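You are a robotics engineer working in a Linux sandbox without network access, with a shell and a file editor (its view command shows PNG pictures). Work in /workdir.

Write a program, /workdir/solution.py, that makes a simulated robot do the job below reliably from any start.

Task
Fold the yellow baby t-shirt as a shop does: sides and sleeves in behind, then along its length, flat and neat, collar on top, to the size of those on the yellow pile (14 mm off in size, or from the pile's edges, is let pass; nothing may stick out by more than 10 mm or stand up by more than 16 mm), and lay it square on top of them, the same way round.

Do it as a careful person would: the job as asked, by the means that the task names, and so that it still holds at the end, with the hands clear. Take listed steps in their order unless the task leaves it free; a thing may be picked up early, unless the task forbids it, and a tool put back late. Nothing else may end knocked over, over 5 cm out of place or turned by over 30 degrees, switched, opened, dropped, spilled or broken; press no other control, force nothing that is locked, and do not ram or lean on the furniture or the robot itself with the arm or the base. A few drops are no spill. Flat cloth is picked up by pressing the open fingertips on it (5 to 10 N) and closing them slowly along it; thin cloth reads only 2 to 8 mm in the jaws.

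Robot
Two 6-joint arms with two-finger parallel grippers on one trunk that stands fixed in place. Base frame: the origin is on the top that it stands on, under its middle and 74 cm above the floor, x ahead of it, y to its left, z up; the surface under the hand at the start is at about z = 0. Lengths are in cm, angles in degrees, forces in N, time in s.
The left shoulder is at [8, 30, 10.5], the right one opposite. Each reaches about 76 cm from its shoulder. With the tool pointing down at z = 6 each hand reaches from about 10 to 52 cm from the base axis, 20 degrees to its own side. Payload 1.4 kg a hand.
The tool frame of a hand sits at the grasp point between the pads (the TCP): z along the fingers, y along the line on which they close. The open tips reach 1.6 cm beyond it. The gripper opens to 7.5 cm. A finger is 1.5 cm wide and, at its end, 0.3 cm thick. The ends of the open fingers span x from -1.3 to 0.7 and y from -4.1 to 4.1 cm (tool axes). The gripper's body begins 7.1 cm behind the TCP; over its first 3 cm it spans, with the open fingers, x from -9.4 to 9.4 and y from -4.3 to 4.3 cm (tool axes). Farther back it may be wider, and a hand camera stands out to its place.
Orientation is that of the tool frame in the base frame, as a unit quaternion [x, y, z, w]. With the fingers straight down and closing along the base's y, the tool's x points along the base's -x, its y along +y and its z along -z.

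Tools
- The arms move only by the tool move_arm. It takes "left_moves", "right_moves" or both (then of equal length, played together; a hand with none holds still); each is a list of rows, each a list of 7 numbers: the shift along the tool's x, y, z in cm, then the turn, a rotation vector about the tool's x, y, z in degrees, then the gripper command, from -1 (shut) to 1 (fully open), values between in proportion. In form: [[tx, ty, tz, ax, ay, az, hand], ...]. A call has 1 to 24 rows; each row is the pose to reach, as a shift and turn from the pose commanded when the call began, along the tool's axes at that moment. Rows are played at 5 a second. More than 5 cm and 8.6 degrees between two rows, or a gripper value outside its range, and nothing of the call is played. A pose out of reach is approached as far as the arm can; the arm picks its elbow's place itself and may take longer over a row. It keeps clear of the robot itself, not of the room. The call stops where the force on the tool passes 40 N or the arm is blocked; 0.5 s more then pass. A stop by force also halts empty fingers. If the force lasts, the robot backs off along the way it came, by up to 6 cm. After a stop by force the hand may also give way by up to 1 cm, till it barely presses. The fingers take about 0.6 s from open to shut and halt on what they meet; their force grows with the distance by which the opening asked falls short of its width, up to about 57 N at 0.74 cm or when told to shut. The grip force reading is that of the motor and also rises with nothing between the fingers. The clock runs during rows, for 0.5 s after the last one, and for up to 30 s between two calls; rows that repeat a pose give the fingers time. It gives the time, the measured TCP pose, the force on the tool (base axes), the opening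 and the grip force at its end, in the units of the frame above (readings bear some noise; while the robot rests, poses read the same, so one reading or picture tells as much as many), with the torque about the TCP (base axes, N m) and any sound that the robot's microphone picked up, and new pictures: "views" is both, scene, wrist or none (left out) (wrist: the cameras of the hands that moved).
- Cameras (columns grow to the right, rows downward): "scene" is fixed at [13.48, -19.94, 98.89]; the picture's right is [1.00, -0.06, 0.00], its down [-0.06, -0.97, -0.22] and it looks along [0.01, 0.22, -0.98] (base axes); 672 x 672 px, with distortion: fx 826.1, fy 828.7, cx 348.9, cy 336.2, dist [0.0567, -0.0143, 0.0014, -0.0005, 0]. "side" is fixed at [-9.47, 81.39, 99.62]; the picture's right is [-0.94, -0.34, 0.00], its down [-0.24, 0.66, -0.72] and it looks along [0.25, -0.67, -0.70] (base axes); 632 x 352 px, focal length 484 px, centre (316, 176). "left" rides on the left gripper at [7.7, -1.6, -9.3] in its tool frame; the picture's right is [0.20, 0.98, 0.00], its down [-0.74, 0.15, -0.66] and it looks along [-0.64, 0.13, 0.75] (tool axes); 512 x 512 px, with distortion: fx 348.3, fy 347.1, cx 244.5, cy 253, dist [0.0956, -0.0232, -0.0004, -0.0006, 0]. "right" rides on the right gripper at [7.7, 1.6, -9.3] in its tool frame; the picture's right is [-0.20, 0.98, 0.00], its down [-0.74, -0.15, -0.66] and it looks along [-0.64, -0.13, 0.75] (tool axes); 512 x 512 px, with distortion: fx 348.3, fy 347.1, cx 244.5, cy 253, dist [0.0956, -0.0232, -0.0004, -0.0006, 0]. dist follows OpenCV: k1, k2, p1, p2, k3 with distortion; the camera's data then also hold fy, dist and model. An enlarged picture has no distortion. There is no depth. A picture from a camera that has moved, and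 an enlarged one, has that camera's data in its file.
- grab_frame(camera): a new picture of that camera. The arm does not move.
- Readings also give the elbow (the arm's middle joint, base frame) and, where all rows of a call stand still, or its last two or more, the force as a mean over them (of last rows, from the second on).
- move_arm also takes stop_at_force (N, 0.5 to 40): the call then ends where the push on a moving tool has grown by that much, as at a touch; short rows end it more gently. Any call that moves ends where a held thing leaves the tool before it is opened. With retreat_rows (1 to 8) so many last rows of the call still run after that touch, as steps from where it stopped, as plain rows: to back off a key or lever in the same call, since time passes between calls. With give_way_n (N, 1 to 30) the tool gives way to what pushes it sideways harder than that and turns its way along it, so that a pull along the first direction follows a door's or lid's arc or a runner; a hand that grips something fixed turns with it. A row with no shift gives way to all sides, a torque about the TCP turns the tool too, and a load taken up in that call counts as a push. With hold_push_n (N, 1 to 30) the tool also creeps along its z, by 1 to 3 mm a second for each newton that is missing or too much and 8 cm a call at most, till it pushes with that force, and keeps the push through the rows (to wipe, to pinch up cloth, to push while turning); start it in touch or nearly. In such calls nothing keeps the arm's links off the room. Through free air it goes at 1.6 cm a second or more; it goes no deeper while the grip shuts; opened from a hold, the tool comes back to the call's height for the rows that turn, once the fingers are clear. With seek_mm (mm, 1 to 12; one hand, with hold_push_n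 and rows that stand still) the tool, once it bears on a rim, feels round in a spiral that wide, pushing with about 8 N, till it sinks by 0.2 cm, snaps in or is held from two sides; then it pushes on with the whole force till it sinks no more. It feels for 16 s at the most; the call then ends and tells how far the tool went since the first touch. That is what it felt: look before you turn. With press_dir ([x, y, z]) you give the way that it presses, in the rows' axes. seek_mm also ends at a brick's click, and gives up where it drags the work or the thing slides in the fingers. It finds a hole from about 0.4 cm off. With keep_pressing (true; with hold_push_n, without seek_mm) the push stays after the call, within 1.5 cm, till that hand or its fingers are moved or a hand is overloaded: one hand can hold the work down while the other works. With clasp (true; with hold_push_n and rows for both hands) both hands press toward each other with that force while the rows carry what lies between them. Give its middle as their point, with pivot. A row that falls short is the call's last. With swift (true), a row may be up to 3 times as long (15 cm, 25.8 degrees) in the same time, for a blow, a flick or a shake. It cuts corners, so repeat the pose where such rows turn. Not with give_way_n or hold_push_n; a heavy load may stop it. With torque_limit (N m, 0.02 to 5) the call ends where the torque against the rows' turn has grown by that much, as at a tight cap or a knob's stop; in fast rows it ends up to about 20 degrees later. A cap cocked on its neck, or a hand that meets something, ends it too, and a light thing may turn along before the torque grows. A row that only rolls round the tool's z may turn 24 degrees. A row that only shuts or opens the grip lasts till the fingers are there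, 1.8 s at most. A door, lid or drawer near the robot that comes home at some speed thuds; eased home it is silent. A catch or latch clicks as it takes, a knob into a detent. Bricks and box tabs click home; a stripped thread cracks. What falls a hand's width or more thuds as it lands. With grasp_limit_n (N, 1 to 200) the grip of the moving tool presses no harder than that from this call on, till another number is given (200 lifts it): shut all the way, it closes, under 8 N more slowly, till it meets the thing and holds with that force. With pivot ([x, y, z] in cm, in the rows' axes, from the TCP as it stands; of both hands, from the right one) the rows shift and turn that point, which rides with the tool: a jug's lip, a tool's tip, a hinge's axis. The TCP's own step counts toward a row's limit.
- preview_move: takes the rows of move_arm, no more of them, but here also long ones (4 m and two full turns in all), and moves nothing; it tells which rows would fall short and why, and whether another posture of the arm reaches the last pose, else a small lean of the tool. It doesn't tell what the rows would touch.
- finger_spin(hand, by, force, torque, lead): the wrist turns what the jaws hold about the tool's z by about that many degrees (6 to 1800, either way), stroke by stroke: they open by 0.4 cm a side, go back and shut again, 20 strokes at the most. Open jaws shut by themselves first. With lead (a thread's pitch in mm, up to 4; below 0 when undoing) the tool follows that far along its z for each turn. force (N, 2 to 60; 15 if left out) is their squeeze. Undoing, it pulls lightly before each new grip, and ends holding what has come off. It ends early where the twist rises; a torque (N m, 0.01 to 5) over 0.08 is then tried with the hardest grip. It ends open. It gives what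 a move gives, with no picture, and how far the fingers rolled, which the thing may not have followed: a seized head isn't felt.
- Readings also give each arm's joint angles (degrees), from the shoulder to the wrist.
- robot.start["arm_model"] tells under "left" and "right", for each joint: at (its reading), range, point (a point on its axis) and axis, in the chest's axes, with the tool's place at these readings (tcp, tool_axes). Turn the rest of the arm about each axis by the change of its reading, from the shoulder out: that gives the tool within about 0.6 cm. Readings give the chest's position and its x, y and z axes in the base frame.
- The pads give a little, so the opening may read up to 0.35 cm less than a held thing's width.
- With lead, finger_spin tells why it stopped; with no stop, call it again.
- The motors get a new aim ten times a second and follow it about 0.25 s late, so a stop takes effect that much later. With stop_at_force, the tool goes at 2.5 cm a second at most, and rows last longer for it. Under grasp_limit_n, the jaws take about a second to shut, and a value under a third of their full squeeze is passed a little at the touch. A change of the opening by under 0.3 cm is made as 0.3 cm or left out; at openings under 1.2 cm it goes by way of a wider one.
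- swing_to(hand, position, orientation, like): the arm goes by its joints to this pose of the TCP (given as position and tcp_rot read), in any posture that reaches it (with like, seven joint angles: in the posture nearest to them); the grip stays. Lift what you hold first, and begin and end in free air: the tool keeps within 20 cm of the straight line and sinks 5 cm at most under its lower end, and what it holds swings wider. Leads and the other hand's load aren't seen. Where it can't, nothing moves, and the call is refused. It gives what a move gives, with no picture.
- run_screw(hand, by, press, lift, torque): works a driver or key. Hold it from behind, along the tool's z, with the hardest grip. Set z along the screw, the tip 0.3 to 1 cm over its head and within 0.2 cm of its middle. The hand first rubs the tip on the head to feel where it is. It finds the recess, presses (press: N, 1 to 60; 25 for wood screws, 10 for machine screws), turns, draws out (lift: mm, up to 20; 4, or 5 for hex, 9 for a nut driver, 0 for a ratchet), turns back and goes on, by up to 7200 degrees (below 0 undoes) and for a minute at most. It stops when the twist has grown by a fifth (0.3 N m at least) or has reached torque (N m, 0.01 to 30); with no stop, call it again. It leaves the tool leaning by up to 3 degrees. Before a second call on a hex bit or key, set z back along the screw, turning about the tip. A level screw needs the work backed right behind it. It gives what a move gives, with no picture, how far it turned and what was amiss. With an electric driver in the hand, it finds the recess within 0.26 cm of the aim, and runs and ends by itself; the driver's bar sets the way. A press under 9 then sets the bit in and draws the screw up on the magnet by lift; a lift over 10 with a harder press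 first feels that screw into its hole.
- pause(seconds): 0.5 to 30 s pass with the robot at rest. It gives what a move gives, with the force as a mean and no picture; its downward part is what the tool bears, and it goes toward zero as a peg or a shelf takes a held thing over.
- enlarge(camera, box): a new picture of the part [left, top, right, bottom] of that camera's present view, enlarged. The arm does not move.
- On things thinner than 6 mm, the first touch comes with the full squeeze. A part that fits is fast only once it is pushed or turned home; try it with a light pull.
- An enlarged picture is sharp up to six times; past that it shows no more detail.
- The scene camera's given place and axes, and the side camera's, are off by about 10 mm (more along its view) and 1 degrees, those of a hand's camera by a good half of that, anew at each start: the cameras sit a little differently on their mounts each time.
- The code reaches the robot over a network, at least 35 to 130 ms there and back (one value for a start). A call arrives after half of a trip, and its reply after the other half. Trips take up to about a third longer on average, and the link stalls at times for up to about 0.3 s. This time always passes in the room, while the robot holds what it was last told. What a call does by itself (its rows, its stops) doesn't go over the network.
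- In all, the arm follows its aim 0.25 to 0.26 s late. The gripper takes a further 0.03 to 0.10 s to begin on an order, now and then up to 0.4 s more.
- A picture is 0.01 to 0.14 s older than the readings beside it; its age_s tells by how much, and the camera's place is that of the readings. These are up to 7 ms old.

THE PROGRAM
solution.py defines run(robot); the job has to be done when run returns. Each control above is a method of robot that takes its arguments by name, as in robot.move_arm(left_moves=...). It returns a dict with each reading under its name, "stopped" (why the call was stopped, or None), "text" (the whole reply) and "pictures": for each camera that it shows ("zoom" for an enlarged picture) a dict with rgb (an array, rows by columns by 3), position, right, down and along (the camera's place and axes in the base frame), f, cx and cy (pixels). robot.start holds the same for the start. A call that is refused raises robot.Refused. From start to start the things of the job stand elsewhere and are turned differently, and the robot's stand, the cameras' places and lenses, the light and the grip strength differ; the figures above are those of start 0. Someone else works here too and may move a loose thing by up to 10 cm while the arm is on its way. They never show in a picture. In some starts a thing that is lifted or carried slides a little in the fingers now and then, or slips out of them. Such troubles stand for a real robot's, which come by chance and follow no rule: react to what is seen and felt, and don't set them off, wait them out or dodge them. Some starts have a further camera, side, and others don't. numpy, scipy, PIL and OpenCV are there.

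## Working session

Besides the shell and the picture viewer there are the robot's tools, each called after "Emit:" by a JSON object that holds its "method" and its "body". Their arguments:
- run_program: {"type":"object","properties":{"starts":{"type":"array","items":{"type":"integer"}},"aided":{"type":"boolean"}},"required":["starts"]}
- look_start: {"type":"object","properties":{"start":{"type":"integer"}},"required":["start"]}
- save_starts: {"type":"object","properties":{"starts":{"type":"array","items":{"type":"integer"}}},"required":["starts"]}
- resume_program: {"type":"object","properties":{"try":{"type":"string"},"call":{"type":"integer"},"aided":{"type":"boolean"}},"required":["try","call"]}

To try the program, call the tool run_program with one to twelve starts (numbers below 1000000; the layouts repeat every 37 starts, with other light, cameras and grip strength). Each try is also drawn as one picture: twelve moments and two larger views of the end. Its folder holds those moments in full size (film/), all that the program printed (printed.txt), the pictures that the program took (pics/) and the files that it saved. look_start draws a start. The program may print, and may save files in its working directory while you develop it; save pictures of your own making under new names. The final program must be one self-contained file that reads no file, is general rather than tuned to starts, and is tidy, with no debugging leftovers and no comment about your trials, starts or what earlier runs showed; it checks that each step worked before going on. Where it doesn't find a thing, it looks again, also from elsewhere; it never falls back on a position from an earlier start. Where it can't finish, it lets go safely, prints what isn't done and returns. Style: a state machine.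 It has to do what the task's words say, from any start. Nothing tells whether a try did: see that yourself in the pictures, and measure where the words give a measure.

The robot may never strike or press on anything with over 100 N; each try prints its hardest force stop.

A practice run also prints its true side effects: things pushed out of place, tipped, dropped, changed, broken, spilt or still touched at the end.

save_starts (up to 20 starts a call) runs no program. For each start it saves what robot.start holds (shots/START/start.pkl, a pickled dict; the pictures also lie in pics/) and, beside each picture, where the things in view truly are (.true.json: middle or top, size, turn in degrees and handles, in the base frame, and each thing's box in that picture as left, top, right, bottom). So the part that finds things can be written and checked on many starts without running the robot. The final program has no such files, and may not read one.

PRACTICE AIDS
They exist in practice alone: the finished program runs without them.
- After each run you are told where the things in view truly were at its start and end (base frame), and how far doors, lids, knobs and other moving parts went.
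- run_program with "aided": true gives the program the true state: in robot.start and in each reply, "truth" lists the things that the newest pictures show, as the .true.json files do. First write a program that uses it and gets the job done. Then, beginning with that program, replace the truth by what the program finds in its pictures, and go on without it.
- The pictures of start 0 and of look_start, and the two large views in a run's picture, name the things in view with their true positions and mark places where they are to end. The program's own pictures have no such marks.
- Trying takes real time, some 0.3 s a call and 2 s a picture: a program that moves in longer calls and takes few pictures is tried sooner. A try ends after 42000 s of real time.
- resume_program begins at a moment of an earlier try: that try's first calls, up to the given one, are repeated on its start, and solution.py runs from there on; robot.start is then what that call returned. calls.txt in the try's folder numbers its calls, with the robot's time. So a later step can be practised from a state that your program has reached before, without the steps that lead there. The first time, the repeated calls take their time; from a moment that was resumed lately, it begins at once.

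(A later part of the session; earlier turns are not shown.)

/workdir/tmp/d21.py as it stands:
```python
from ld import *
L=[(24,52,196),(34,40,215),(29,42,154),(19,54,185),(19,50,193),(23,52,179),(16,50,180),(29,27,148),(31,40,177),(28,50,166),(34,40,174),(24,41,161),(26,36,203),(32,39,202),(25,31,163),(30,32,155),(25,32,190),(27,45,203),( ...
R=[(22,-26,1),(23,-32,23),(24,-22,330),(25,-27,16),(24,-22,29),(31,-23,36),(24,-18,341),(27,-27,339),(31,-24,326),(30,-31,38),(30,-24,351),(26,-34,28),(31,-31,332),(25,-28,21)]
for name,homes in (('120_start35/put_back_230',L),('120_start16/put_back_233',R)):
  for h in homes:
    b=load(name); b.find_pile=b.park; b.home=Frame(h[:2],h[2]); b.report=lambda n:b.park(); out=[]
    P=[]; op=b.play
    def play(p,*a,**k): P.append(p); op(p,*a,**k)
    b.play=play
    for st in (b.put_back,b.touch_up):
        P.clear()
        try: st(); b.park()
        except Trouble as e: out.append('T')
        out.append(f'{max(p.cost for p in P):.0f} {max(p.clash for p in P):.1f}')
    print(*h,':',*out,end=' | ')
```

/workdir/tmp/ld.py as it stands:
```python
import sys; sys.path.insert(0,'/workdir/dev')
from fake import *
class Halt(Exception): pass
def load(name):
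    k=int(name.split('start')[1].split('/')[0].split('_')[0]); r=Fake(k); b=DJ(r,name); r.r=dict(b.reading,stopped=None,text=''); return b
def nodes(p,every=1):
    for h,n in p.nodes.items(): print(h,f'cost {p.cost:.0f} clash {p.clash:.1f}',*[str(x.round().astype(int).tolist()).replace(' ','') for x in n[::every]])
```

```bash
cd /workdir && cat src/hands.py; cat src/head.txt; cat dev/sl.py
```

```text
from vision import *

# ---------------------------------------------------------------- handling cloth

EMPTY = .1
HOVER = 2.2
WIDE = 7.5
SCOOP_LEAN, FLIP_SKEW = 34, 17
CAMERA, SIGHT = np.array([7.7, -1.6, -9.3]), np.array([-.46, .09, .88])
PARK, CLEAR = np.array([15, 50, 14]), np.array([38, 14, 22])
SHOWING_PLACES = np.array([[38, 13, 11], [34, -3, 11], [19, 6, 11]])
# An arm gives this many cm for each newton that it presses with and each cm that it reaches out.
GIVE = 1 / 175
MOST_LAG = np.array([4, 4, 0, 10, 0, 0])
DIAMOND = np.array([[1, 0, 0], [0, 1, 0], [-1, 0, 0], [0, -1, 0]])


class Grip:
    """Where a hand takes the cloth: a point on its edge, the way into it, how deep, and the fingers' lean that way."""

    firm, floor, creep, landing, least = TOUCH, -.8, .4, 6, EMPTY

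    def __init__(self, point, inward, bite=2, opening=4, lean=0):
        self.point, self.inward, self.opening = np.array(point), np.array(inward), opening
        self.jaws, self.lean = bearing(inward), self.inward * lean
        self.sweep = at(self.inward * opening / 4, 0)
        self.held = self.point + self.inward * bite
        self.shut = self.held - self.sweep[:2]

    def approach(self, hover=HOVER):
        """Stops high above the cloth, twice just over it for a look and a correction, and pressing on it."""
        over = Stop(at(self.shut, hover), self.jaws, self.firm, self.lean, 14)
        return [Stop(at(self.shut, 8), self.jaws), over, over,
                Stop(at(self.shut, self.floor), self.jaws, self.firm, self.lean, self.landing)]


class Scoop(Grip):
    """A leaning grip whose lower finger slides in under a thick edge while the upper one comes straight down."""

    firm, floor, creep, landing = LEVEL, -.4, 0, 3.5

    def __init__(self, point, inward, depth, lean, least):
        cosine, sine = heading(lean)
        opening = (depth + 1.2) / cosine
        super().__init__(point, inward, depth, opening, lean)
        self.sweep, self.shut = at(self.inward * cosine, -sine) * opening / 2, self.held
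        self.least = least


def arc(start, end, jaws, rise, rest, swing=0, tilt=0, lean=0, roll=0):
    """Stops that carry a held edge over in a bow."""
    middle, way, radius = (start + end) / 2, unit(end - start), distance(start, end) / 2
    return [Stop(at(middle - way * radius * np.cos(np.pi * share) + swing * np.sin(np.pi * share),
                    .4 + (rest - .4) * share + rise * radius * np.sin(np.pi * share)),
                 jaws + roll * share, STEADY, lean - way * tilt * share, speed=14) for share in (.2, .4, .6, .8, 1)]


def leaving(stop, way):
    """Two stops that lead opened fingers off the cloth."""
    return [Stop(stop.tip + at(way, .3 * np.linalg.norm(way)), stop.jaws, STEADY, stop.lean, speed=10),
            Stop(stop.tip + at(1.7 * way, 6), stop.jaws, HOLD, .7 * stop.lean)]


def rubbing(poses, clear=4):
    """A path on which the fingertips come down, press along some poses (place, jaws' line) and go up again."""
    (start, first), (end, last) = poses[0], poses[-1]
    return [Stop(start + (0, 0, clear + 4), first), Stop(start + (0, 0, clear), first, TOUCH, speed=14),
            Stop(start, first, TOUCH, speed=4), *(Stop(point, jaws, TOUCH, speed=8) for point, jaws in poses[1:]),
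            Stop(end + (0, 0, 8), last, HOLD)]


def side_scoops(shape, frame, along, depth, lean, skew, least=EMPTY, turn=0):
    """Scoops on both side edges, their fingers turned by skew away from the collar, and both alike by turn."""
    axes = frame.shifted(0, 0, turn)
    return {h: Scoop(shape.edge(frame.point(0, along), frame.side(h) * frame.left),
                     heading(skew) @ [-frame.side(h) * axes.left, -axes.up], depth, lean, least) for h in HANDS}


def tipped(frame, across, along, height, raised, slope, speed):
    """A stop for a hand holding a side of face-down cloth whose collar end is raised about the frame's across line.

    The fingers point into the cloth at a slope out of its plane, so the cloth bends at the jaws but is not twisted.
    """
    lengthwise, face = (heading(raised - turn) @ [at(frame.up, 0), [0, 0, 1]] for turn in (0, 90))
    inward = heading(FLIP_SKEW) @ [at(-np.sign(across) * frame.left, 0), -lengthwise]
    fingers, width = heading(slope) @ [inward, face], np.cross(face, inward)
    yaw, *lean = tool_turns(Rotation.from_matrix(np.c_[width, np.cross(fingers, width), fingers]))
    return Stop(at(frame.point(across, along), height), yaw - 90, EXACT, lean, speed)


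class Hands(Motion):
    """Looking, pinching and pressing."""

    def __init__(self, robot):
        super().__init__(robot)
        self.calibration = Calibration(robot.start["pictures"]["scene"])
        self.gains = {h: white_balance(robot.start["pictures"][h]) for h in HANDS}
        self.mount = {h: np.zeros(3) for h in HANDS}

    def park(self):
        """Both arms out to their sides, clear of the scene camera's view."""
        places = {h: PARK * [1, SIDE[h], 1] for h in HANDS}
        paths = {h: [Stop(at(self.aim[h], max(self.aim[h][2], 13)), self.aim[h][3] + 90, LOOSE, self.aim[h][4:] / 2),
                     Stop(places[h])] for h in HANDS if distance(self.aim[h][:3], places[h]) > 2}
        if paths:
            self.go(paths)
        self.settle()

    def scene(self):
        view = self.calibration.view(self.robot.grab_frame(camera="scene")["pictures"]["scene"])
        for hand in HANDS:
            view.blank_balls(self.balls(hand, self.aim[hand])[0, 6:], RADII[6:] + .5)
        return view

    def calibrate(self, hand):
        """Show the shut fingertips to the scene camera in several postures, to learn the errors of the arm."""
        self.park()
        empty, joints, pixels = self.scene(), [], []
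        for i, place in enumerate(SHOWING_PLACES * [1, SIDE[hand], 1]):
            for turn in (-1) ** i * np.array([-70, -15, 15, 70]):
                way = self.arm[hand].radial(place) + turn
                self.go({hand: [Stop(place, way + 180 * (turn > 0), AIMED, 55 * heading(way))]}, opening=0)
                tip, fingers = self.tip(hand), at(heading(way), -.7)
                pixel = sighted_tip(self.scene(), empty, tip, fingers) if empty.sees(tip + 4 * DIAMOND) else None
                if pixel is not None:
                    joints.append(self.joints(hand)[0])
                    pixels.append(pixel)
        errors, agreeing = arm_errors(self.model[hand], empty, np.array(joints), pixels) if pixels else (None, 0)
        if agreeing < 10: self.log("NOTE cal", hand[0], agreeing, len(pixels))
        if agreeing < 5:
            raise Trouble(f"the {hand} fingertips are not seen")
        self.correct(hand, errors)

    def wrist(self, hand):
        """The view of a hand's camera after the last move, set right by the fingertips in it."""
        picture = self.reading.get("pictures", {}).get(hand) or self.robot.grab_frame(camera=hand)["pictures"][hand]
        view = View(picture, self.gains[hand])
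        (tip, rotation), (true_tip, true_rotation) = self.read_pose(hand), self.arm[hand].forward(self.joints(hand))
        error = mount_error(view, tip[0] - rotation[0].apply(TIP), rotation[0], self.opening(hand))
        if error is not None:
            self.mount[hand] = error
        view = view.moved(np.r_[self.mount[hand] @ view.axes, 0, 0, 0])
        return view.moved(np.r_[true_tip[0] - tip[0], (true_rotation * rotation.inv())[0].as_rotvec(degrees=True)], tip[0])

    def away_from_foot(self, hand, point):
        """The nearest place over which an arm can hold its hand high."""
        base = self.arm[hand].base
        return point + max(25 - distance(point, base), 0) * unit(point - base)

    def overlook(self, point):
        """The view of the nearer hand's camera from straight above a point, as high as the arm can hold it."""
        hand = "left" if point[1] > 5 else "right"
        point = self.away_from_foot(hand, point)
        camera, sight = CAMERA * [1, SIDE[hand], 1] - TIP, SIGHT * [1, SIDE[hand], 1]
        level = Rotation.align_vectors([[0, 0, -1]], [sight])[0]
        rotations = Rotation.from_euler("z", np.arange(0, 360, 10)[:, None], degrees=True) * level
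        for height in range(35, 24, -1):
            tips = at(point, height) - rotations.apply(camera)
            margin, balls = self.postures(hand, tips, rotations.as_matrix())
            room = np.minimum.reduce([margin / 3, body_gap(balls), rear_gap(balls[:, 0]) + 2,
                                      self.farthest - (balls[:, 0, :, 0] + RADII).max(1) + 2])
            if room.max() > 2.5:
                break
        best = np.argmax(room)
        yaw, *lean = tool_turns(rotations[best])
        self.go({hand: [Stop(tips[best], yaw - 90, AIMED, lean)]}, opening=WIDE, views="wrist")
        return self.wrist(hand)

    def offset(self, hand, shape):
        """How far the cloth near a hovering hand lies from where the scene picture had it."""
        view, tip = self.wrist(hand).blank(self.pile, PILE_HALF + 1.5, PILE_HEIGHT + .5), self.tip(hand)
        doubt = 2 if shape.map.view.sees(tip + DIAMOND * 4) else 3
        _, shift, fit = register(view, tip, shape, 8, doubt)
        self.log('REG', hand, shift.round(1), round(fit, 2))
        return -shift if fit > .8 and np.linalg.norm(shift) < doubt else np.zeros(2)

    def confirm(self, shape):
        """Make sure that the cloth still lies where it was seen."""
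        now = Map([self.scene()], shape.map.height)
        probes = shape.outline[shape.seen], shape.outward[shape.seen]
        inside, outside = (look_up(now.labels, probes[0] + depth * probes[1]) for depth in (-1.5, 1.5))
        before = look_up(shape.map.labels, probes[0] + 1.5 * probes[1])
        if np.mean((inside == TABLE) | ((outside == CLOTH) & (before == TABLE))) > .12:
            raise Trouble("the shirt has been moved")

    def plan_grips(self, paths, grips, pressing):
        """Plan with the hands where their jaws will shut, then set them back by the sweep until they press."""
        plan = self.plan(paths)
        for hand, grip in grips.items():
            plan.nodes[hand][1:plan.marks[pressing] + 1, :3] -= grip.sweep
        return plan

    def take(self, paths, grips, shape, thin=True):
        """Pinch at the paths' fourth stop and return the rest; thin cloth is first checked with the wrist cameras."""
        self.play(self.plan_grips(paths, grips, 3), 1, opening=max(g.opening for g in grips.values()),
                  views="wrist" if thin else "none")
        self.confirm(shape)
        shifts = {h: at(self.offset(h, shape) + self.aim[h][:2] - self.tip(h)[:2], 0) if thin else 0 for h in grips}
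        plan = self.plan_grips({h: [stop.shifted(shifts[h]) for stop in paths[h][2:]] for h in grips}, grips, 1)
        self.play(plan, 1)
        self.pinch(grips)
        return plan

    def fold_over(self, hand, edge, target, inward, shape, swing=0):
        """Pinch an edge of flat cloth and lay it over on a target."""
        grip, way = Grip(edge, inward), unit(target - edge)
        path = grip.approach() + arc(edge + .8 * way, target - .8 * way, grip.jaws, 1.1, 1, swing, 15)
        self.let_go(self.take({hand: path + leaving(path[-1], way)}, {hand: grip}, shape))

    def touch(self, hands, lag=.8):
        """Lower the hands until the table holds each back by about this much."""
        for _ in range(3):
            missing = {h: lag - (self.tip(h)[2] - self.aim[h][2]) for h in hands}
            deeper = {h: (0, 0, -gap) for h, gap in missing.items() if gap > .35}
            if deeper:
                self.shift(deeper, rows=2)

    def pinch(self, grips):
        """Close pressing fingers along the cloth; where they hold too little, try again."""
        scooping = any(isinstance(g, Scoop) for g in grips.values())
        rows = 5 if scooping else 2
        for attempt in range(2 if scooping else 3):
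            if attempt:
                self.shift({h: (0, 0, 0) for h in grips}, opening=max(g.opening for g in grips.values()))
                self.shift({h: at(g.creep * g.inward, 3) - g.sweep for h, g in grips.items()}, rows=2)
                self.shift({h: at(g.creep * g.inward, -3.1) for h, g in grips.items()}, rows=3)
            self.touch(grips)
            if scooping:
                self.send({h: np.r_[self.aim[h][:2], self.tip(h)[2] + .2, self.aim[h][3:]]
                           + np.linspace(0, np.r_[g.sweep[:2], .1, 0, 0, 0], 4) for h, g in grips.items()})
            self.shift({h: g.sweep * ([0, 0, 1] if scooping else 1) for h, g in grips.items()},
                       rows=rows, opening=0, over=rows)
            grips = {h: g for h, g in grips.items() if self.opening(h) < g.least}
            if not grips:
                return
        raise Trouble("the fingers do not get hold of the cloth")

    def let_go(self, plan, opening=2):
        """Carry on to the last stop but two, open the fingers there, and lead them away."""
        self.play(plan, -3)
        self.shift({h: (0, 0, 0) for h in plan.nodes}, opening=opening)
        self.play(plan)

    def drag(self, way, height, turn=0, press=0, jaws=None):
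        """Press open fingertips on something and draw it along, with the hand and jaws' line that suit best.

        The hand is sent to a height, and deeper by as much as its arm gives under a further press (N).
        """
        plans, shares = [], shares_along(way)
        for hand in (h for h in HANDS if distance(self.arm[h].base, way[0]) < 55):
            tips = [at(point, height - GIVE * press * distance(point, self.arm[hand].base)) for point in way]
            line = self.arm[hand].radial(np.mean(way, 0)) - turn / 2 if jaws is None else jaws
            for stray in (90, 45, 0, -45) if jaws is None else (0, 20, -20):
                plan = self.plan({hand: rubbing(list(zip(tips, line + stray + turn * shares)), 4 + height - tips[0][2])})
                plans.append((plan.cost + (jaws is not None) * abs(stray), plan))
        if not plans:
            raise Trouble("something lies out of reach")
        _, plan = min(plans, key=lambda choice: choice[0])
        self.play(plan, -2, opening=WIDE)
        self.catch_up(*plan.nodes)

    def catch_up(self, hand):
        """Send a dragging hand on by as much as it trails; then ease the pull, so that it lifts off without a jerk."""
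        goal = self.aim[hand]
        for _ in range(3):
            missing = np.clip(wrap(goal - self.measured(hand)), -MOST_LAG, MOST_LAG)
            if np.linalg.norm(missing[:2]) > .8:
                self.send({hand: self.aim[hand] + np.linspace(0, missing, 4)[1:]})
        slack = wrap(self.measured(hand) - self.aim[hand]) * (MOST_LAG > 0)
        self.send({hand: self.aim[hand] + np.linspace(0, slack, 5)[1:]})
        self.go({hand: [Stop(self.aim[hand][:3] + (0, 0, rise), self.aim[hand][3] + 90, firm, self.aim[hand][4:], 12)
                        for rise, firm in ((4, TOUCH), (9, HOLD))]})

    def turn_spread(self, shape, middle, turn):
        """Press both hands on spread-out cloth, far apart, and turn it while drawing its middle to a place."""
        paths = {}
        for hand in HANDS:
            way = 90 * SIDE[hand] - turn / 2
            radius = np.clip(distance(shape.edge(shape.centre, heading(way)), shape.centre) - 3, 7, 11.5)
            jaws = self.arm[hand].radial(middle) + 90 - turn / 2
            paths[hand] = rubbing([(at(shape.centre + share * (middle - shape.centre) + radius * heading(way + share * turn), -.3),
                                    jaws + share * turn) for share in np.linspace(0, 1, 5)])
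        self.go(paths, opening=5)

    def pressing(self, frame, spots, floor):
        """A plan for one hand that comes down at each of some places in a frame, or as near as the pole lets it."""
        points = frame.point(*np.transpose(spots))
        points[:, 0] = np.maximum(points[:, 0], 12)
        hand = min(HANDS, key=lambda h: abs(distance(self.arm[h].base, points.mean(0)) - 30))
        path = [Stop(at(points[0], floor + 8), frame.angle + 90)]
        for point in points:
            path += [Stop(at(point, floor + height), frame.angle + 90, TOUCH, speed=speed)
                     for height, speed in ((4.5, 22), (0, 10), (-.05, 3), (4.5, 22))]
        return self.plan({hand: path})

    def pat(self, frame, spots, floor, opening):
        """Press cloth flat with two fingertips."""
        self.play(self.pressing(frame, spots, floor), opening=opening)

    def stretch(self, frame, spots, floor):
        """Draw slack out of cloth by spreading two pressing fingertips on it."""
        plan = self.pressing(frame, spots, floor)
        for i in range(len(spots)):
            self.play(plan, 4 * i + 2, opening=4.2)
            self.shift({h: (0, 0, 0) for h in plan.nodes}, rows=2, opening=WIDE, over=2)
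            self.play(plan, 4 * i + 4)

    def lower(self, place):
        """Bring any cloth that hangs from the fingers down to the table, with the hands no farther apart."""
        if aloft := [h for h in HANDS if self.grip[h] < .5 and self.aim[h][2] > 4]:
            half = np.clip(distance(self.tip("left"), self.tip("right")) / 2 - .5, 5, 10) * (len(aloft) - 1)
            ends = {h: np.clip(place, (20, -6), (32, 6)) + (0, half * SIDE[h]) for h in aloft}
            paths = {h: [Stop(at(end + (4, 0), 20)), Stop(at(end, 3), speed=12)] for h, end in ends.items()}
            self.go({h: paths.get(h, [Stop(PARK * [1, SIDE[h], 1])] * 2) for h in HANDS})

    def release(self):
        """Open the fingers and lift them off whatever they touch."""
        if shut := [h for h in HANDS if self.grip[h] < 2.5]:
            self.shift({h: (0, 0, 0) for h in shut}, rows=2, opening=2.5)
        if low := [h for h in HANDS if self.aim[h][2] < 12]:
            self.shift({h: np.r_[-2.5 * np.sin(np.radians(self.aim[h][4:])), 1] for h in low}, rows=2)
            self.shift({h: (0, 0, 4) for h in low}, rows=2)

    def part_arms(self):
        """Let the robot itself find a way for each arm to its side, the higher one first."""
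        for hand in sorted(HANDS, key=lambda h: -self.aim[h][2]):
            self.aim[hand] = np.array([34, 34 * SIDE[hand], 22, 0, 25, 0], float)
            self.astray.add(hand)
            self.settle()
"""Fold the yellow baby t-shirt as a shop does and lay it square on the yellow pile.

The job is a state machine (class Job): learn the arms' errors, spread the shirt by its cuffs, turn it onto its face,
fold the sides in and the hem up, slide the pile next to it, turn it over onto the pile, smooth it, and slide the pile
back to its place. Every step is checked in a picture before the next. Lengths are in cm, angles in degrees.
"""
from k import *
CASES={3017:('145_start3017/cal',(23.5,-17.6,341)),2003:('145_start2003/cal',(29.3,41.5,154))}
def begin(robot):
    name,h=CASES[startno()]; b=K(robot,name); b.n=0; b.reading=robot.start; b.home=Frame(h[:2],h[2])
    for hd in HANDS: b.aim[hd]=b.measured(hd); b.grip[hd]=b.opening(hd); b.astray.add(hd)
    b.settle(); b.pile=b.stations()[1]; b.pile_moved=True; b.pile_top=8; b.stacked=True; b.smoothings=1
    b.find_pile(); b.rel('before'); return b
def slide(b,goal,along=0,across=0,jaws=0,op=7.5,speed=8,press=13,via=(),catch=True,hand=None,lean=(0,0)):
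    pile,b.pile=b.pile,None; turn=wrap(goal.angle-pile.angle); way=[pile.origin,*map(np.array,via),goal.origin]; way[-1]=goal.origin+(1.2 if catch else 3.5)*unit(goal.origin-way[-2]); sh=shares_along(way)
    way=[Frame(p,pile.angle+turn*s).point(across,along) for p,s in zip(way,sh)]; plans=[]
    for h in [hand] if hand else HANDS:
        tips=[at(p,6.7-GIVE*press*distance(p,b.arm[h].base)) for p in way]
        path=rubbing(list(zip(tips,pile.angle+jaws+1.1*turn*sh)),10.7-tips[0][2])
        for s in path[3:-1]: s.speed=speed
        plans.append(b.plan({h:path}))
    plan=min(plans,key=lambda p:p.cost); (h,)=plan.nodes
    b.play(plan,2,opening=op); b.log('M',b.measured(h).round(1)); b.play(plan,-2); b.log('M',b.measured(h).round(1),b.reading[h+'_force'])
    if catch: b.catch_up(h)
    else:
        slack=wrap(b.measured(h)-b.aim[h])*(MOST_LAG>0); b.send({h:b.aim[h]+np.linspace(0,slack,5)[1:]}); b.shift({h:(0,0,8)},4)
    b.pile=goal; b.overlook(goal.origin); b.rel('after')
```

```bash
cd /workdir && cat src/motion.py
```

```text
import copy
import re
from collections import Counter

import cv2
import numpy as np
from scipy import ndimage, optimize
from scipy.spatial.transform import Rotation

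HANDS = ("left", "right")
SIDE = {"left": 1, "right": -1}
OTHER = {"left": "right", "right": "left"}
PILE_HALF, PILE_HEIGHT = np.array([8.15, 8.9]), 6


class Trouble(Exception):
    """A step did not go as it should."""


# ---------------------------------------------------------------- geometry

def heading(degrees):
    angle = np.radians(degrees)
    return np.stack([np.cos(angle), np.sin(angle)], -1)


def bearing(vector):
    vector = np.asarray(vector)
    return np.degrees(np.arctan2(vector[..., 1], vector[..., 0]))


def wrap(degrees, period=360):
    return (degrees + period / 2) % period - period / 2


def unit(vector):
    return np.asarray(vector) / max(np.linalg.norm(vector), 1e-9)


def at(point, height):
    return np.array([point[0], point[1], height], float)


def distance(a, b):
    return float(np.linalg.norm(np.subtract(a, b)))


def shares_along(way):
    lengths = np.r_[0, np.cumsum(np.linalg.norm(np.diff(way, axis=0), axis=1))]
    return lengths / max(lengths[-1], 1e-6)


class Frame:
    """Coordinates on the table: across to the left, and along toward the collar."""

    def __init__(self, origin, angle):
        self.origin, self.angle = np.array(origin, float), float(angle)
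        self.up, self.left = heading(angle), heading(angle + 90)

    def point(self, across, along):
        return self.origin + np.multiply.outer(across, self.left) + np.multiply.outer(along, self.up)

    def local(self, points):
        return (np.asarray(points) - self.origin) @ np.array([self.left, self.up]).T

    def shifted(self, across, along, turn=0):
        return Frame(self.point(across, along), self.angle + turn)

    def side(self, hand):
        """The sign of across on this hand's side."""
        return SIDE[hand] * np.sign(self.left[1])


# ---------------------------------------------------------------- arms

DOWN = Rotation.from_quat([0, 1, 0, 0])
TIP = np.array([0, 0, 1.6])
# Balls (x, y, z, radius) round the left hand, from its fingertips, in tool axes.
HAND_BALLS = np.array([[-.5, 3, -4.6, 2.5], [-.5, -3, -4.6, 2.5], [-7, 3.5, -9, 2.5], [-7, -3.5, -9, 2.5],
                       [-2.5, 0, -10, 4], [8.7, -1.8, -12.4, 1.6], [-4.6, 0, -17, 4.2]])
RADII = np.r_[HAND_BALLS[:, 3], 4, 5.2, 3.8, 3.8, 7, 4.5, 4.5, 5]
# Between the two arms, the corners of the wrist motors count too.
OUTER_RADII = RADII + .7 * (np.arange(len(RADII)) == len(HAND_BALLS))
# Capsules (end, end, radius) round the left half of the robot's fixed parts.
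BODY = (((.8, 0, 0), (-.3, 0, 5.7), 5.4), ((-.3, 0, 5.7), (-9, 0, 39), 3.2),
        ((6, 30, 0), (6, 30, 11.8), 6.5), ((5.5, 23.6, 3.5), (5.5, 36.4, 3.5), 5.4))
FARTHEST_X = 55.5


def tool_rotation(turns):
    """Tool orientations from rows of (yaw, lean of the fingers along x, along y)."""
    yaw, along_x, along_y = np.radians(np.atleast_2d(turns)).T
    zero = 0 * yaw
    return (Rotation.from_rotvec(np.c_[along_y, -along_x, zero])
            * Rotation.from_rotvec(np.c_[zero, zero, yaw]) * DOWN)


def tool_turns(rotation):
    """The inverse of tool_rotation."""
    fingers = rotation.apply([0, 0, 1])
    lean = np.degrees(np.arccos(np.clip(-fingers[2], -1, 1))) * unit(fingers[:2])
    upright = (tool_rotation([0, *lean])[0] * DOWN.inv()).inv() * rotation
    return np.r_[bearing(-upright.apply([1, 0, 0])), lean]


def turn_between(nodes, others):
    """The angle that the tool would turn through from each node to the other, at its fastest rate."""
    shares = np.linspace(0, 1, 5)[:, None, None]
    rotations = [tool_rotation(turns[:, 3:]) for turns in nodes + shares * (others - nodes)]
    return 4 * np.degrees(np.max([(a.inv() * b).magnitude() for a, b in zip(rotations, rotations[1:])], 0))


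def body_gap(balls):
    centres = balls[..., :9, :].copy()
    centres[..., 1] = np.abs(centres[..., 1])
    gap = np.inf
    for start, end, radius in BODY:
        axis = np.subtract(end, start)
        share = np.clip((centres - start) @ axis / (axis @ axis), 0, 1)
        apart = np.linalg.norm(centres - start - share[..., None] * axis, axis=-1)
        gap = np.minimum(gap, (apart - radius - RADII[:9]).min((-1, -2)))
    return gap


def rear_gap(balls):
    """Clearance of forearm, elbow and upper arm from the unseen space behind the arms' outer sides."""
    x, y, z = np.moveaxis(balls[..., 9:, :], -1, 0)
    beyond = np.stack([.92 * (x - 3) + .4 * z, 44 - np.abs(y), z - 28])
    return (np.linalg.norm(np.maximum(beyond, 0), axis=0) + np.minimum(beyond.max(0), 0) - RADII[9:]).min(-1)


def arm_gap(balls, others):
    squares = (balls ** 2).sum(-1)[..., None] + (others ** 2).sum(-1)[:, None] - 2 * balls @ others.transpose(0, 2, 1)
    return (np.sqrt(np.maximum(squares, 0)) - OUTER_RADII[:, None] - OUTER_RADII).min((-1, -2, -3))


class Arm:
    """Closed-form kinematics of one arm, whose joints may stand at offsets from their readings."""

    def __init__(self, model, chest):
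        joints = [0, 1, 3, 4, 5, 6]
        self.point, self.axis = (np.array(model["point"]) + chest)[joints], np.array(model["axis"])[joints]
        self.range, self.at = np.array(model["range"])[joints], np.array(model["at"])[joints]
        axes, point, axis = np.array(model["tool_axes"]).T, self.point, self.axis
        self.tip, self.rotation = np.array(model["tcp"]) + chest + axes @ TIP, Rotation.from_matrix(axes)
        wrist = point[5] + axis[5] * ((point[4] - point[5]) @ axis[5])
        self.base, self.wrist = point[0][:2], axes.T @ (wrist - self.tip) * [1, 0, 1]
        chain = np.array([[distance(p[:2], self.base), p[2]] for p in (*point[1:4], wrist)])
        self.shoulder, self.links = chain[0], np.linalg.norm(np.diff(chain, axis=0), axis=1)
        self.sign = np.round([axis[0][2], 1, 1, 1, axis[4][0], axis[5][2]])
        self.zero, self.offsets, self.shift = np.zeros(6), np.zeros(6), np.zeros(3)
        self.zero = self.at - self.solve(self.tip, axes[None])[0][0]

    def with_errors(self, errors):
        """This arm with six joint offsets, and with its fingertips off by the other three errors at the first pose."""
        arm = copy.copy(self)
        arm.offsets = errors[:6]
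        arm.shift = self.tip + errors[6:] - arm.forward(self.at[None])[0][0]
        return arm

    def forward(self, angles):
        """The fingertips and the tool's orientation at rows of joint readings."""
        tip, rotation = self.tip, self.rotation
        for point, axis, change in zip(self.point[::-1], self.axis[::-1], (angles + self.offsets - self.at).T[::-1]):
            turn = Rotation.from_rotvec(np.outer(change, axis), degrees=True)
            tip, rotation = point + turn.apply(tip - point), turn * rotation
        return tip + self.shift, rotation

    def radial(self, point):
        return bearing(np.asarray(point)[..., :2] - self.base)

    def solve(self, tip, axes):
        """Joint readings, their least margin to a limit, and the balls round the arm."""
        upper, fore, last = self.links
        wrist = tip - self.shift + axes @ self.wrist
        reach = np.linalg.norm(wrist[:, :2] - self.base, axis=1)
        out = (wrist[:, :2] - self.base) / reach[:, None]
        fingers = axes[:, :, 2]
        sideways = fingers[:, 1] * out[:, 0] - fingers[:, 0] * out[:, 1]
        pitch = np.arctan2(fingers[:, 2], (fingers[:, :2] * out).sum(1))
        pitch -= 2 * np.pi * (pitch > np.pi / 2)
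        knuckle = np.c_[reach - last * np.cos(pitch), wrist[:, 2] - last * np.sin(pitch)]
        span = knuckle - self.shoulder
        cosine = ((span ** 2).sum(1) - upper ** 2 - fore ** 2) / (2 * upper * fore)
        bend = np.arccos(np.clip(cosine, -1, 1))
        rise = np.arctan2(span[:, 1], span[:, 0]) + np.arctan2(fore * np.sin(bend), upper + fore * np.cos(bend))
        normal = np.c_[-np.sin(pitch)[:, None] * out, np.cos(pitch)]
        roll = np.arctan2(-(axes[:, :, 1] * normal).sum(1), -(axes[:, :, 0] * normal).sum(1))
        angles = np.degrees(np.c_[np.arctan2(out[:, 1], out[:, 0]), -rise, bend, rise - bend - pitch,
                                  np.arcsin(np.clip(sideways, -1, 1)), roll]) * self.sign + self.zero - self.offsets
        margin = np.minimum(angles - self.range[:, 0], self.range[:, 1] - angles).min(1)
        margin = np.minimum.reduce([margin, 300 * (.995 - np.abs(cosine)), 4 * (reach - 5)])
        elbow = self.shoulder + upper * np.c_[np.cos(rise), np.sin(rise)]
        shoulder, elbow, knuckle = (np.c_[self.base + p[:, :1] * out, p[:, 1]]
                                    for p in (0 * elbow + self.shoulder, elbow, knuckle))
        hand = tip[..., None, :] + (axes @ (HAND_BALLS[:, :3] * [1, np.sign(self.base[1]), 1]).T).transpose(0, 2, 1)
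        links = [wrist + 6 * normal, knuckle, .7 * knuckle + .3 * elbow, .4 * knuckle + .6 * elbow, elbow,
                 .7 * elbow + .3 * shoulder, .45 * elbow + .55 * shoulder, .2 * elbow + .8 * shoulder]
        return angles, margin, np.concatenate([hand, np.stack(links, 1)], 1)


# ---------------------------------------------------------------- planning and moving

# Weights on straying from the wished yaw, lean along the jaws' line and lean across it, and on swapping the fingers.
FREE, LOOSE, HOLD, STEADY = (0, .1, .1, 0), (.1, .1, .1, 0), (1, .4, .4, 0), (1, 1, 1, 0)
EXACT, AIMED, TOUCH, LEVEL = (3, 6, 6, 0), (20, 40, 40, 500), (4, 80, 4, 0), (150, 200, 400, 0)
YAW_STEPS, LEAN_STEPS = np.arange(-180, 180, 15.), np.arange(-40, 41, 8.)
STRAYS = np.stack(np.meshgrid(YAW_STEPS, LEAN_STEPS, LEAN_STEPS, indexing="ij"), -1)


class Stop:
    """A place on a hand's path: fingertips, the line the jaws close on, and the fingers' lean."""

    def __init__(self, tip, jaws=None, firm=FREE, lean=(0, 0), speed=22):
        self.tip, self.lean = np.array(tip, float), np.array(lean, float)
        self.jaws, self.firm, self.speed = jaws, firm, speed

    def shifted(self, by):
        return Stop(self.tip + by, self.jaws, self.firm, self.lean, self.speed)


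class Plan:
    """Nodes (tip, yaw, lean) for each hand; marks are the nodes of the stops."""

    def __init__(self, nodes, speeds, marks, cost, clash):
        self.nodes, self.speeds, self.marks, self.cost, self.clash = nodes, speeds, marks, cost, clash
        self.done = 0

    @property
    def feasible(self):
        return self.clash < .8


class Motion:
    """Plans hand orientations that keep the arms clear, and plays the paths."""

    def __init__(self, robot):
        self.robot, self.reading = robot, robot.start
        chest = np.array(robot.start["chest position"])
        self.model = {h: Arm(robot.start["arm_model"][h], chest) for h in HANDS}
        self.arm = dict(self.model)
        self.aim = {h: self.measured(h) for h in HANDS}
        self.grip = {h: self.opening(h) for h in HANDS}
        self.pile, self.pile_top, self.farthest, self.astray = None, PILE_HEIGHT, FARTHEST_X, set()

    def opening(self, hand):
        return self.reading[hand + "_opening"]

    def read_pose(self, hand):
        rotation = Rotation.from_quat([self.reading[hand + "_tcp_rot"]])
        return np.array(self.reading[hand + "_position"]) + rotation.apply(TIP), rotation

    def joints(self, hand):
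        tip, rotation = self.read_pose(hand)
        return self.model[hand].solve(tip, rotation.as_matrix())[0]

    def true_node(self, hand, joints):
        tip, rotation = self.arm[hand].forward(joints)
        return np.r_[tip[0], tool_turns(rotation[0])]

    def measured(self, hand):
        return self.true_node(hand, self.joints(hand))

    def tip(self, hand):
        return self.measured(hand)[:3]

    def commands(self, hand, nodes):
        """The TCP places and orientations to ask for, so that the hand truly gets to these nodes."""
        joints = self.arm[hand].solve(nodes[:, :3], tool_rotation(nodes[:, 3:]).as_matrix())[0]
        tips, rotations = self.model[hand].forward(joints)
        return tips - rotations.apply(TIP), rotations

    def correct(self, hand, errors):
        """From now on, allow for these errors of an arm."""
        aim = self.aim[hand]
        joints = self.arm[hand].solve(aim[:3], tool_rotation(aim[3:]).as_matrix())[0]
        self.arm[hand] = self.model[hand].with_errors(errors)
        self.aim[hand] = self.true_node(hand, joints)

    def postures(self, hand, tip, axes):
        """The joints' margin, and the balls round the arm both as it truly stands and as the robot reads it."""
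        joints, margin, balls = self.arm[hand].solve(tip, axes)
        tip, rotation = self.model[hand].forward(joints)
        return margin, np.stack([balls, self.model[hand].solve(tip, rotation.as_matrix())[2]], 1)

    def balls(self, hand, node):
        return self.postures(hand, node[:3], tool_rotation(node[3:]).as_matrix())[1][0]

    def plan(self, paths):
        """paths gives equally many stops for each hand that moves."""
        steps, marks = [], []
        for i in range(len(next(iter(paths.values())))):
            count = 1
            for hand, path in paths.items():
                way = distance(path[i].tip, path[i - 1].tip if i else self.aim[hand][:3])
                free = FREE in (path[i].firm, path[max(i - 1, 0)].firm)
                turn = 0 if free else abs(wrap(path[i].jaws - path[max(i - 1, 0)].jaws))
                count = max(count, int(np.ceil(max(way / 5, turn / 40))), 4 * (free and (i == 0 or way > 8)),
                            6 * (path[i].firm == AIMED))
            steps.append(count)
            marks.append(sum(steps))
        wishes = {h: self.wishes(h, path, marks) for h, path in paths.items()}
        options = {h: [self.options(h, *node) for node in zip(*wishes[h])] for h in paths}
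        balls = {h: [self.balls(h, self.aim[h])] * marks[-1] if h not in paths else None for h in HANDS}
        best = None
        for first in paths:
            nodes, costs, trial = {}, {}, dict(balls)
            for hand in (first, OTHER[first], first) if len(paths) == 2 else (first,):
                nodes[hand], trial[hand], costs[hand] = self.search(
                    hand, wishes[hand][0], options[hand], trial[OTHER[hand]])
            cost, clash = sum(c[0] for c in costs.values()), max(c[1] for c in costs.values())
            if best is None or cost < best.cost:
                speeds = np.repeat([stop.speed for stop in paths[first]], steps)
                best = Plan(nodes, speeds, marks, cost, clash)
            if clash <= 0:
                break
        return best

    def wishes(self, hand, path, marks):
        """The wished node, and its weights, at each step of the path; free moves bow round the arm's foot."""
        arm, start, steps = self.arm[hand], self.aim[hand], np.arange(1, marks[-1] + 1)
        stops = np.array([np.r_[start[:3], start[4:]]] + [
            np.r_[s.tip, s.lean + (s.firm[1] <= 1) * np.clip(2 * (s.tip[2] - 13), 0, 50) * heading(arm.radial(s.tip))]
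            for s in path])
        nodes = np.array([np.interp(steps, [0] + marks, column) for column in stops.T]).T
        places, yaws, before, radials = [0], [start[3]], None, arm.radial(stops)
        for stop, mark in zip(path, marks):
            if stop.jaws is not None or mark == marks[-1]:
                yaw = arm.radial(stop.tip) if stop.jaws is None else stop.jaws + 90
                if stop.firm == AIMED:
                    change = np.diff(wrap([start[3], yaw] - radials[[0, -1]]) + radials[[0, -1]])[0]
                elif before is not None and FREE not in (before.firm, stop.firm):
                    change = wrap(stop.jaws - before.jaws)
                else:
                    change = wrap(yaw - yaws[-1], 180)
                places.append(mark)
                yaws.append(yaws[-1] + change)
                before = stop
        firm = np.array([FREE] + [stop.firm for stop in path])
        ahead = np.searchsorted(marks, steps) + 1
        weights = np.where(np.isin(steps, marks)[:, None], firm[ahead], np.minimum(firm[ahead], firm[ahead - 1]))
        reach = np.interp(steps, [0] + marks, np.linalg.norm(stops[:, :2] - arm.base, axis=1))
        turn = np.interp(steps, [0] + marks, radials)
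        free = weights[:, 0] == 0
        nodes[free, :2] = (arm.base + reach[:, None] * heading(turn))[free]
        return np.insert(nodes, 3, np.interp(steps, places, yaws), axis=1), weights

    def options(self, hand, node, weights):
        """Cost, clearance and balls of every orientation near the wished one, and how fast the yaw may stray."""
        strays = STRAYS.reshape(-1, 3)
        usable = np.flatnonzero(np.abs(wrap(strays[:, 0], 180)) <= (45 if weights[0] else 90))
        margin, balls = self.postures(hand, node[:3], tool_rotation(node[3:] + strays[usable]).as_matrix())
        keep = margin >= min(-3, np.sort(margin)[-30])
        usable, strays, margin, balls = usable[keep], strays[usable[keep]], margin[keep], balls[keep]
        under = balls[:, 0, 2:12, 2] - RADII[2:12]
        if self.pile is not None:
            beyond = np.abs(self.pile.local(balls[:, 0, 2:12, :2])) - PILE_HALF
            beside = np.linalg.norm(np.maximum(beyond, 0), axis=-1) - RADII[2:12] - 2
            under = np.minimum(under, np.maximum(beside, under - self.pile_top - 1.5))
        gap = np.minimum.reduce([body_gap(balls), rear_gap(balls[:, 0]), under.min(1) + .5, (margin - 5) / 2,
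                                 self.farthest - (balls[:, 0, :, 0] + RADII).max(1) + 1.5])
        along = (strays[:, 1:] * heading(node[3] + strays[:, 0] + 90)).sum(1)
        across = (strays[:, 1:] ** 2).sum(1) - along ** 2
        cost = (weights[0] * (wrap(strays[:, 0], 180) / 20) ** 2 + (weights[1] * along ** 2 + weights[2] * across) / 400
                + weights[3] * (np.abs(strays[:, 0]) > 90) + .1 * (wrap(node[3] + strays[:, 0] - self.arm[hand].radial(node)) / 90) ** 2)
        return usable, cost, gap, balls, 60 if weights[0] < 1 else 15

    def search(self, hand, wishes, options, others):
        """The cheapest smooth chain of orientations, by dynamic programming."""
        yaw_change = np.abs(wrap(YAW_STEPS[:, None] - YAW_STEPS))
        lean_cost = ((LEAN_STEPS[:, None] - LEAN_STEPS) / 16) ** 2
        changes = [((yaw_change / 45) ** 2 + 1e4 * (yaw_change > option[4]), lean_cost, lean_cost) for option in options]
        total = np.full(STRAYS.shape[:3], 1e6)
        total[tuple(np.array(total.shape) // 2)] = 0
        tables, gaps = [], []
        for k, (usable, cost, gap, balls, _) in enumerate(options):
            if others is not None:
                gap = np.minimum(gap, arm_gap(balls, others[k]) - .5)
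            for axis, change in enumerate(changes[k]):
                total = np.moveaxis((np.moveaxis(total, axis, -1)[..., None] + change).min(-2), -1, axis)
            own = np.full(total.size, 1e5)
            own[usable] = cost + 4 * np.maximum(0, 1.5 - gap) ** 2
            total = total + own.reshape(total.shape)
            tables.append(total)
            gaps.append(gap)
        nodes, balls, clash, onward = [], [], -np.inf, 0
        for k in reversed(range(len(options))):
            best = np.argmin(tables[k] + onward)
            i, j, m = np.unravel_index(best, total.shape)
            onward = changes[k][0][i][:, None, None] + lean_cost[j][:, None] + lean_cost[m]
            option = min(np.searchsorted(options[k][0], best), len(gaps[k]) - 1)
            nodes.insert(0, wishes[k] + np.r_[0, 0, 0, STRAYS[i, j, m]])
            balls.insert(0, options[k][3][option])
            clash = max(clash, -gaps[k][option] if options[k][0][option] == best else 99)
        nodes = np.array([self.aim[hand]] + nodes)
        nodes[:, 3] = np.degrees(np.unwrap(np.radians(nodes[:, 3])))
        between = np.linspace(nodes[:-1], nodes[1:], 5, axis=1).reshape(-1, 6)
        joints = self.arm[hand].solve(between[:, :3], tool_rotation(between[:, 3:]).as_matrix())[0]
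        unwinds = np.abs(np.diff(joints, axis=0)).max() > 140
        return nodes, balls, (total.min() + 1e3 * unwinds, 99 if unwinds else clash)

    def play(self, plan, upto=-1, **options):
        """Go on along a plan up to one of its stops."""
        if not plan.feasible:
            raise Trouble("no clear path for the arms")
        first, last = plan.done, plan.marks[upto]
        nodes = {h: np.vstack([self.aim[h], n[first + 1:last + 1]]) for h, n in plan.nodes.items()}
        for n in nodes.values():
            n[0, 3] = n[1, 3] + wrap(n[0, 3] - n[1, 3])
        rows = np.full(last - first, 1e-3)
        for n in nodes.values():
            shifts = np.linalg.norm(np.diff(n[:, :3], axis=0), axis=1)
            rows = np.maximum.reduce([rows, shifts * 5 / plan.speeds[first:last], turn_between(n[:-1], n[1:]) / 7.5])
        clock = np.r_[0, np.cumsum(rows)]
        ends = clock[[0] + [m - first for m in plan.marks if first < m <= last]]
        times = np.concatenate([np.linspace(a, b, int(np.ceil(b - a)) + 1)[1:] for a, b in zip(ends, ends[1:])])
        plan.done = last
        self.send({h: np.array([np.interp(times, clock, c) for c in n.T]).T for h, n in nodes.items()}, **options)

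    def go(self, paths, **options):
        self.play(self.plan(paths), **options)

    def shift(self, shifts, rows=1, **options):
        """A short straight move with the orientation kept."""
        self.send({h: self.aim[h] + np.linspace(0, np.r_[by, 0, 0, 0], rows + 1)[1:] for h, by in shifts.items()},
                  **options)

    def send(self, nodes, opening=None, over=1, views="none", **options):
        """Play nodes as rows; the jaws go to the opening over the first rows."""
        detours = 0
        while count := len(next(iter(nodes.values()))):
            moves, grips = {}, {}
            for hand, n in nodes.items():
                places, rotations = self.commands(hand, np.vstack([self.aim[hand], n[:24]]))
                back = rotations[0].inv()
                grips[hand] = np.interp(np.arange(1, len(places)), [0, over],
                                        [self.grip[hand], self.grip[hand] if opening is None else opening])
                moves[hand + "_moves"] = np.c_[back.apply(places[1:] - places[0]),
                                               (back * rotations[1:]).as_rotvec(degrees=True),
                                               np.clip(grips[hand] / 3.75 - 1, -1, 1)].tolist()
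            try:
                self.reading = self.robot.move_arm(**moves, **options, views=views if count <= 24 else "none")
            except self.robot.Refused as refusal:
                raise Trouble(f"move refused: {refusal}")
            short = re.search(r"out of reach[^\n]*?row (\d+)[^\n]*?short by ([\d.]+)", self.reading["text"])
            row = int(short.group(1)) if short else min(count, 24)
            for hand, n in nodes.items():
                self.aim[hand], self.grip[hand] = n[row - 1].copy(), grips[hand][row - 1]
                if self.reading["stopped"] or f"{hand} hand out of reach" in self.reading["text"]:
                    kept = 3 * (not self.reading["stopped"] and float(short.group(2)) < .8)
                    self.aim[hand][kept:] = self.measured(hand)[kept:]
                    self.astray.add(hand)
            if self.reading["stopped"]:
                raise Trouble(self.reading["stopped"])
            if not short:
                nodes = {h: n[24:] for h, n in nodes.items()}
                continue
            detours += 1
            if row >= count and all(distance(self.aim[h][:3], n[-1, :3]) < 1.5 for h, n in nodes.items()):
                return
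            if detours > 3:
                raise Trouble("a pose is out of reach")
            nodes = self.rejoined({h: n[min(row + 1, count - 1):] for h, n in nodes.items()})

    def settle(self):
        """After a move was cut short, command the intended pose anew, since rows count from the last command."""
        while self.astray:
            hand = self.astray.pop()
            places, rotations = self.commands(hand, self.aim[hand][None])
            try:
                self.reading = self.robot.swing_to(
                    hand=hand, position=places[0].tolist(), orientation=rotations[0].as_quat().tolist(),
                    like=list(self.reading[hand + "_joint angles"]))
            except self.robot.Refused:
                self.aim[hand] = self.measured(hand)

    def rejoined(self, nodes):
        """Nodes with rows put before them that lead there from the present pose."""
        steps = {}
        for hand, n in nodes.items():
            self.aim[hand][3] = n[0, 3] + wrap(self.aim[hand][3] - n[0, 3])
            steps[hand] = n[0] - self.aim[hand]
        rows = 1 + int(max(max(np.linalg.norm(s[:3]) / 3, np.linalg.norm(s[3:]) / 5) for s in steps.values()))
        return {h: np.vstack([np.linspace(self.aim[h], n[0], rows + 1)[1:], n[1:]]) for h, n in nodes.items()}
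```

```bash
cd /workdir && cat tmp/d27.py; cat dev/build.py; cat dev/ed.py; ls; ls -d runs/144* 2>/dev/null | head -20; cat dev/rel.py
```

```text
from ld import *
exec(open('/workdir/tmp/d21.py').read().split('for name')[0])
R=[(22,-26,1),(23,-32,23),(24,-22,330),(25,-27,16),(24,-22,29),(24,-18,341),(27,-27,339),(26,-34,28),(31,-31,332),(20,-30,0),(30,-31,38)]
L=[(24,52,196),(34,40,215),(29,42,154),(19,54,185),(16,50,180),(29,27,148),(34,40,174),(25,26,165),(23,45,149)]
for name,homes in (('131_start75/put_back_206',L),('120_start16/put_back_233',R))[int(sys.argv[1]):][:1]:
  for h in homes:
    b=load(name); b.find_pile=b.park; b.home=Frame(h[:2],h[2]); b.pile=b.stations()[1]
    P=[]; op=b.play
    def play(p,*a,**k): P.append(p); op(p,*a,**k)
    b.play=play
    try: b.put_back(); b.put_back(); b.park()
    except Trouble as e: print('T',e)
    print(*h,f'{max(p.cost for p in P):.0f} {max(p.clash for p in P):.1f}',end=' ')
    for p in P:
        if len(p.marks)>=5: (hand,n),=p.nodes.items(); n=n[p.marks[2]:p.marks[-2]+1]; print(hand[0],round(p.cost),n[0,[0,1,3]].round(),n[-1,[0,1,3]].round(),abs(n[:,4:]).max(),end=' | ')
    print()
"""src/*.py -> one file without the logging"""
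import ast,re,sys
out=''
for n in('motion','vision','hands','job'):
    s=open(f'/workdir/src/{n}.py').read()
    s=re.sub(r'^from (motion|vision|hands) import \*\n','\n',s)
    out+=''.join(l for l in s.splitlines(True) if 'self.log(' not in l and not l.rstrip().endswith('# dev'))
head=open('/workdir/src/head.txt').read()
out=head+out; ast.parse(out)
open(sys.argv[1] if len(sys.argv)>1 else '/workdir/solution.py','w').write(out); print(len(out.splitlines()),'lines')
def sub(f,old,new):
    s=open(f).read(); assert old in s,(f,old[:50]); open(f,'w').write(s.replace(old,new))
def between(f,a,b,new):
    s=open(f).read(); i=s.index(a); j=s.index(b,i) if b else len(s); open(f,'w').write(s[:i]+new+s[j:])
M,V,H,J=('/workdir/src/'+n+'.py' for n in('motion','vision','hands','job')); D='/workdir/dev/j.py'
dev
log.txt
pics
runs
shots
solution.py
src
start0
tmp
runs/144_start3000
runs/144_start3002
runs/144_start3006
runs/144_start3013
runs/144_start3017
runs/144_start3020
runs/144_start3024
runs/144_start3028
runs/144_start3033
runs/144_start3035
import numpy as np,sys
def rel(k,m,n,p,yaw):
    a=np.radians(yaw+90); up=np.array([np.cos(a),np.sin(a)]); left=np.array([-up[1],up[0]])
    f=lambda q:np.round([(np.array(q)-p)@left,(np.array(q)-p)@up],1)
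    print(k,'mid',f(m),'neck',f(n))
```

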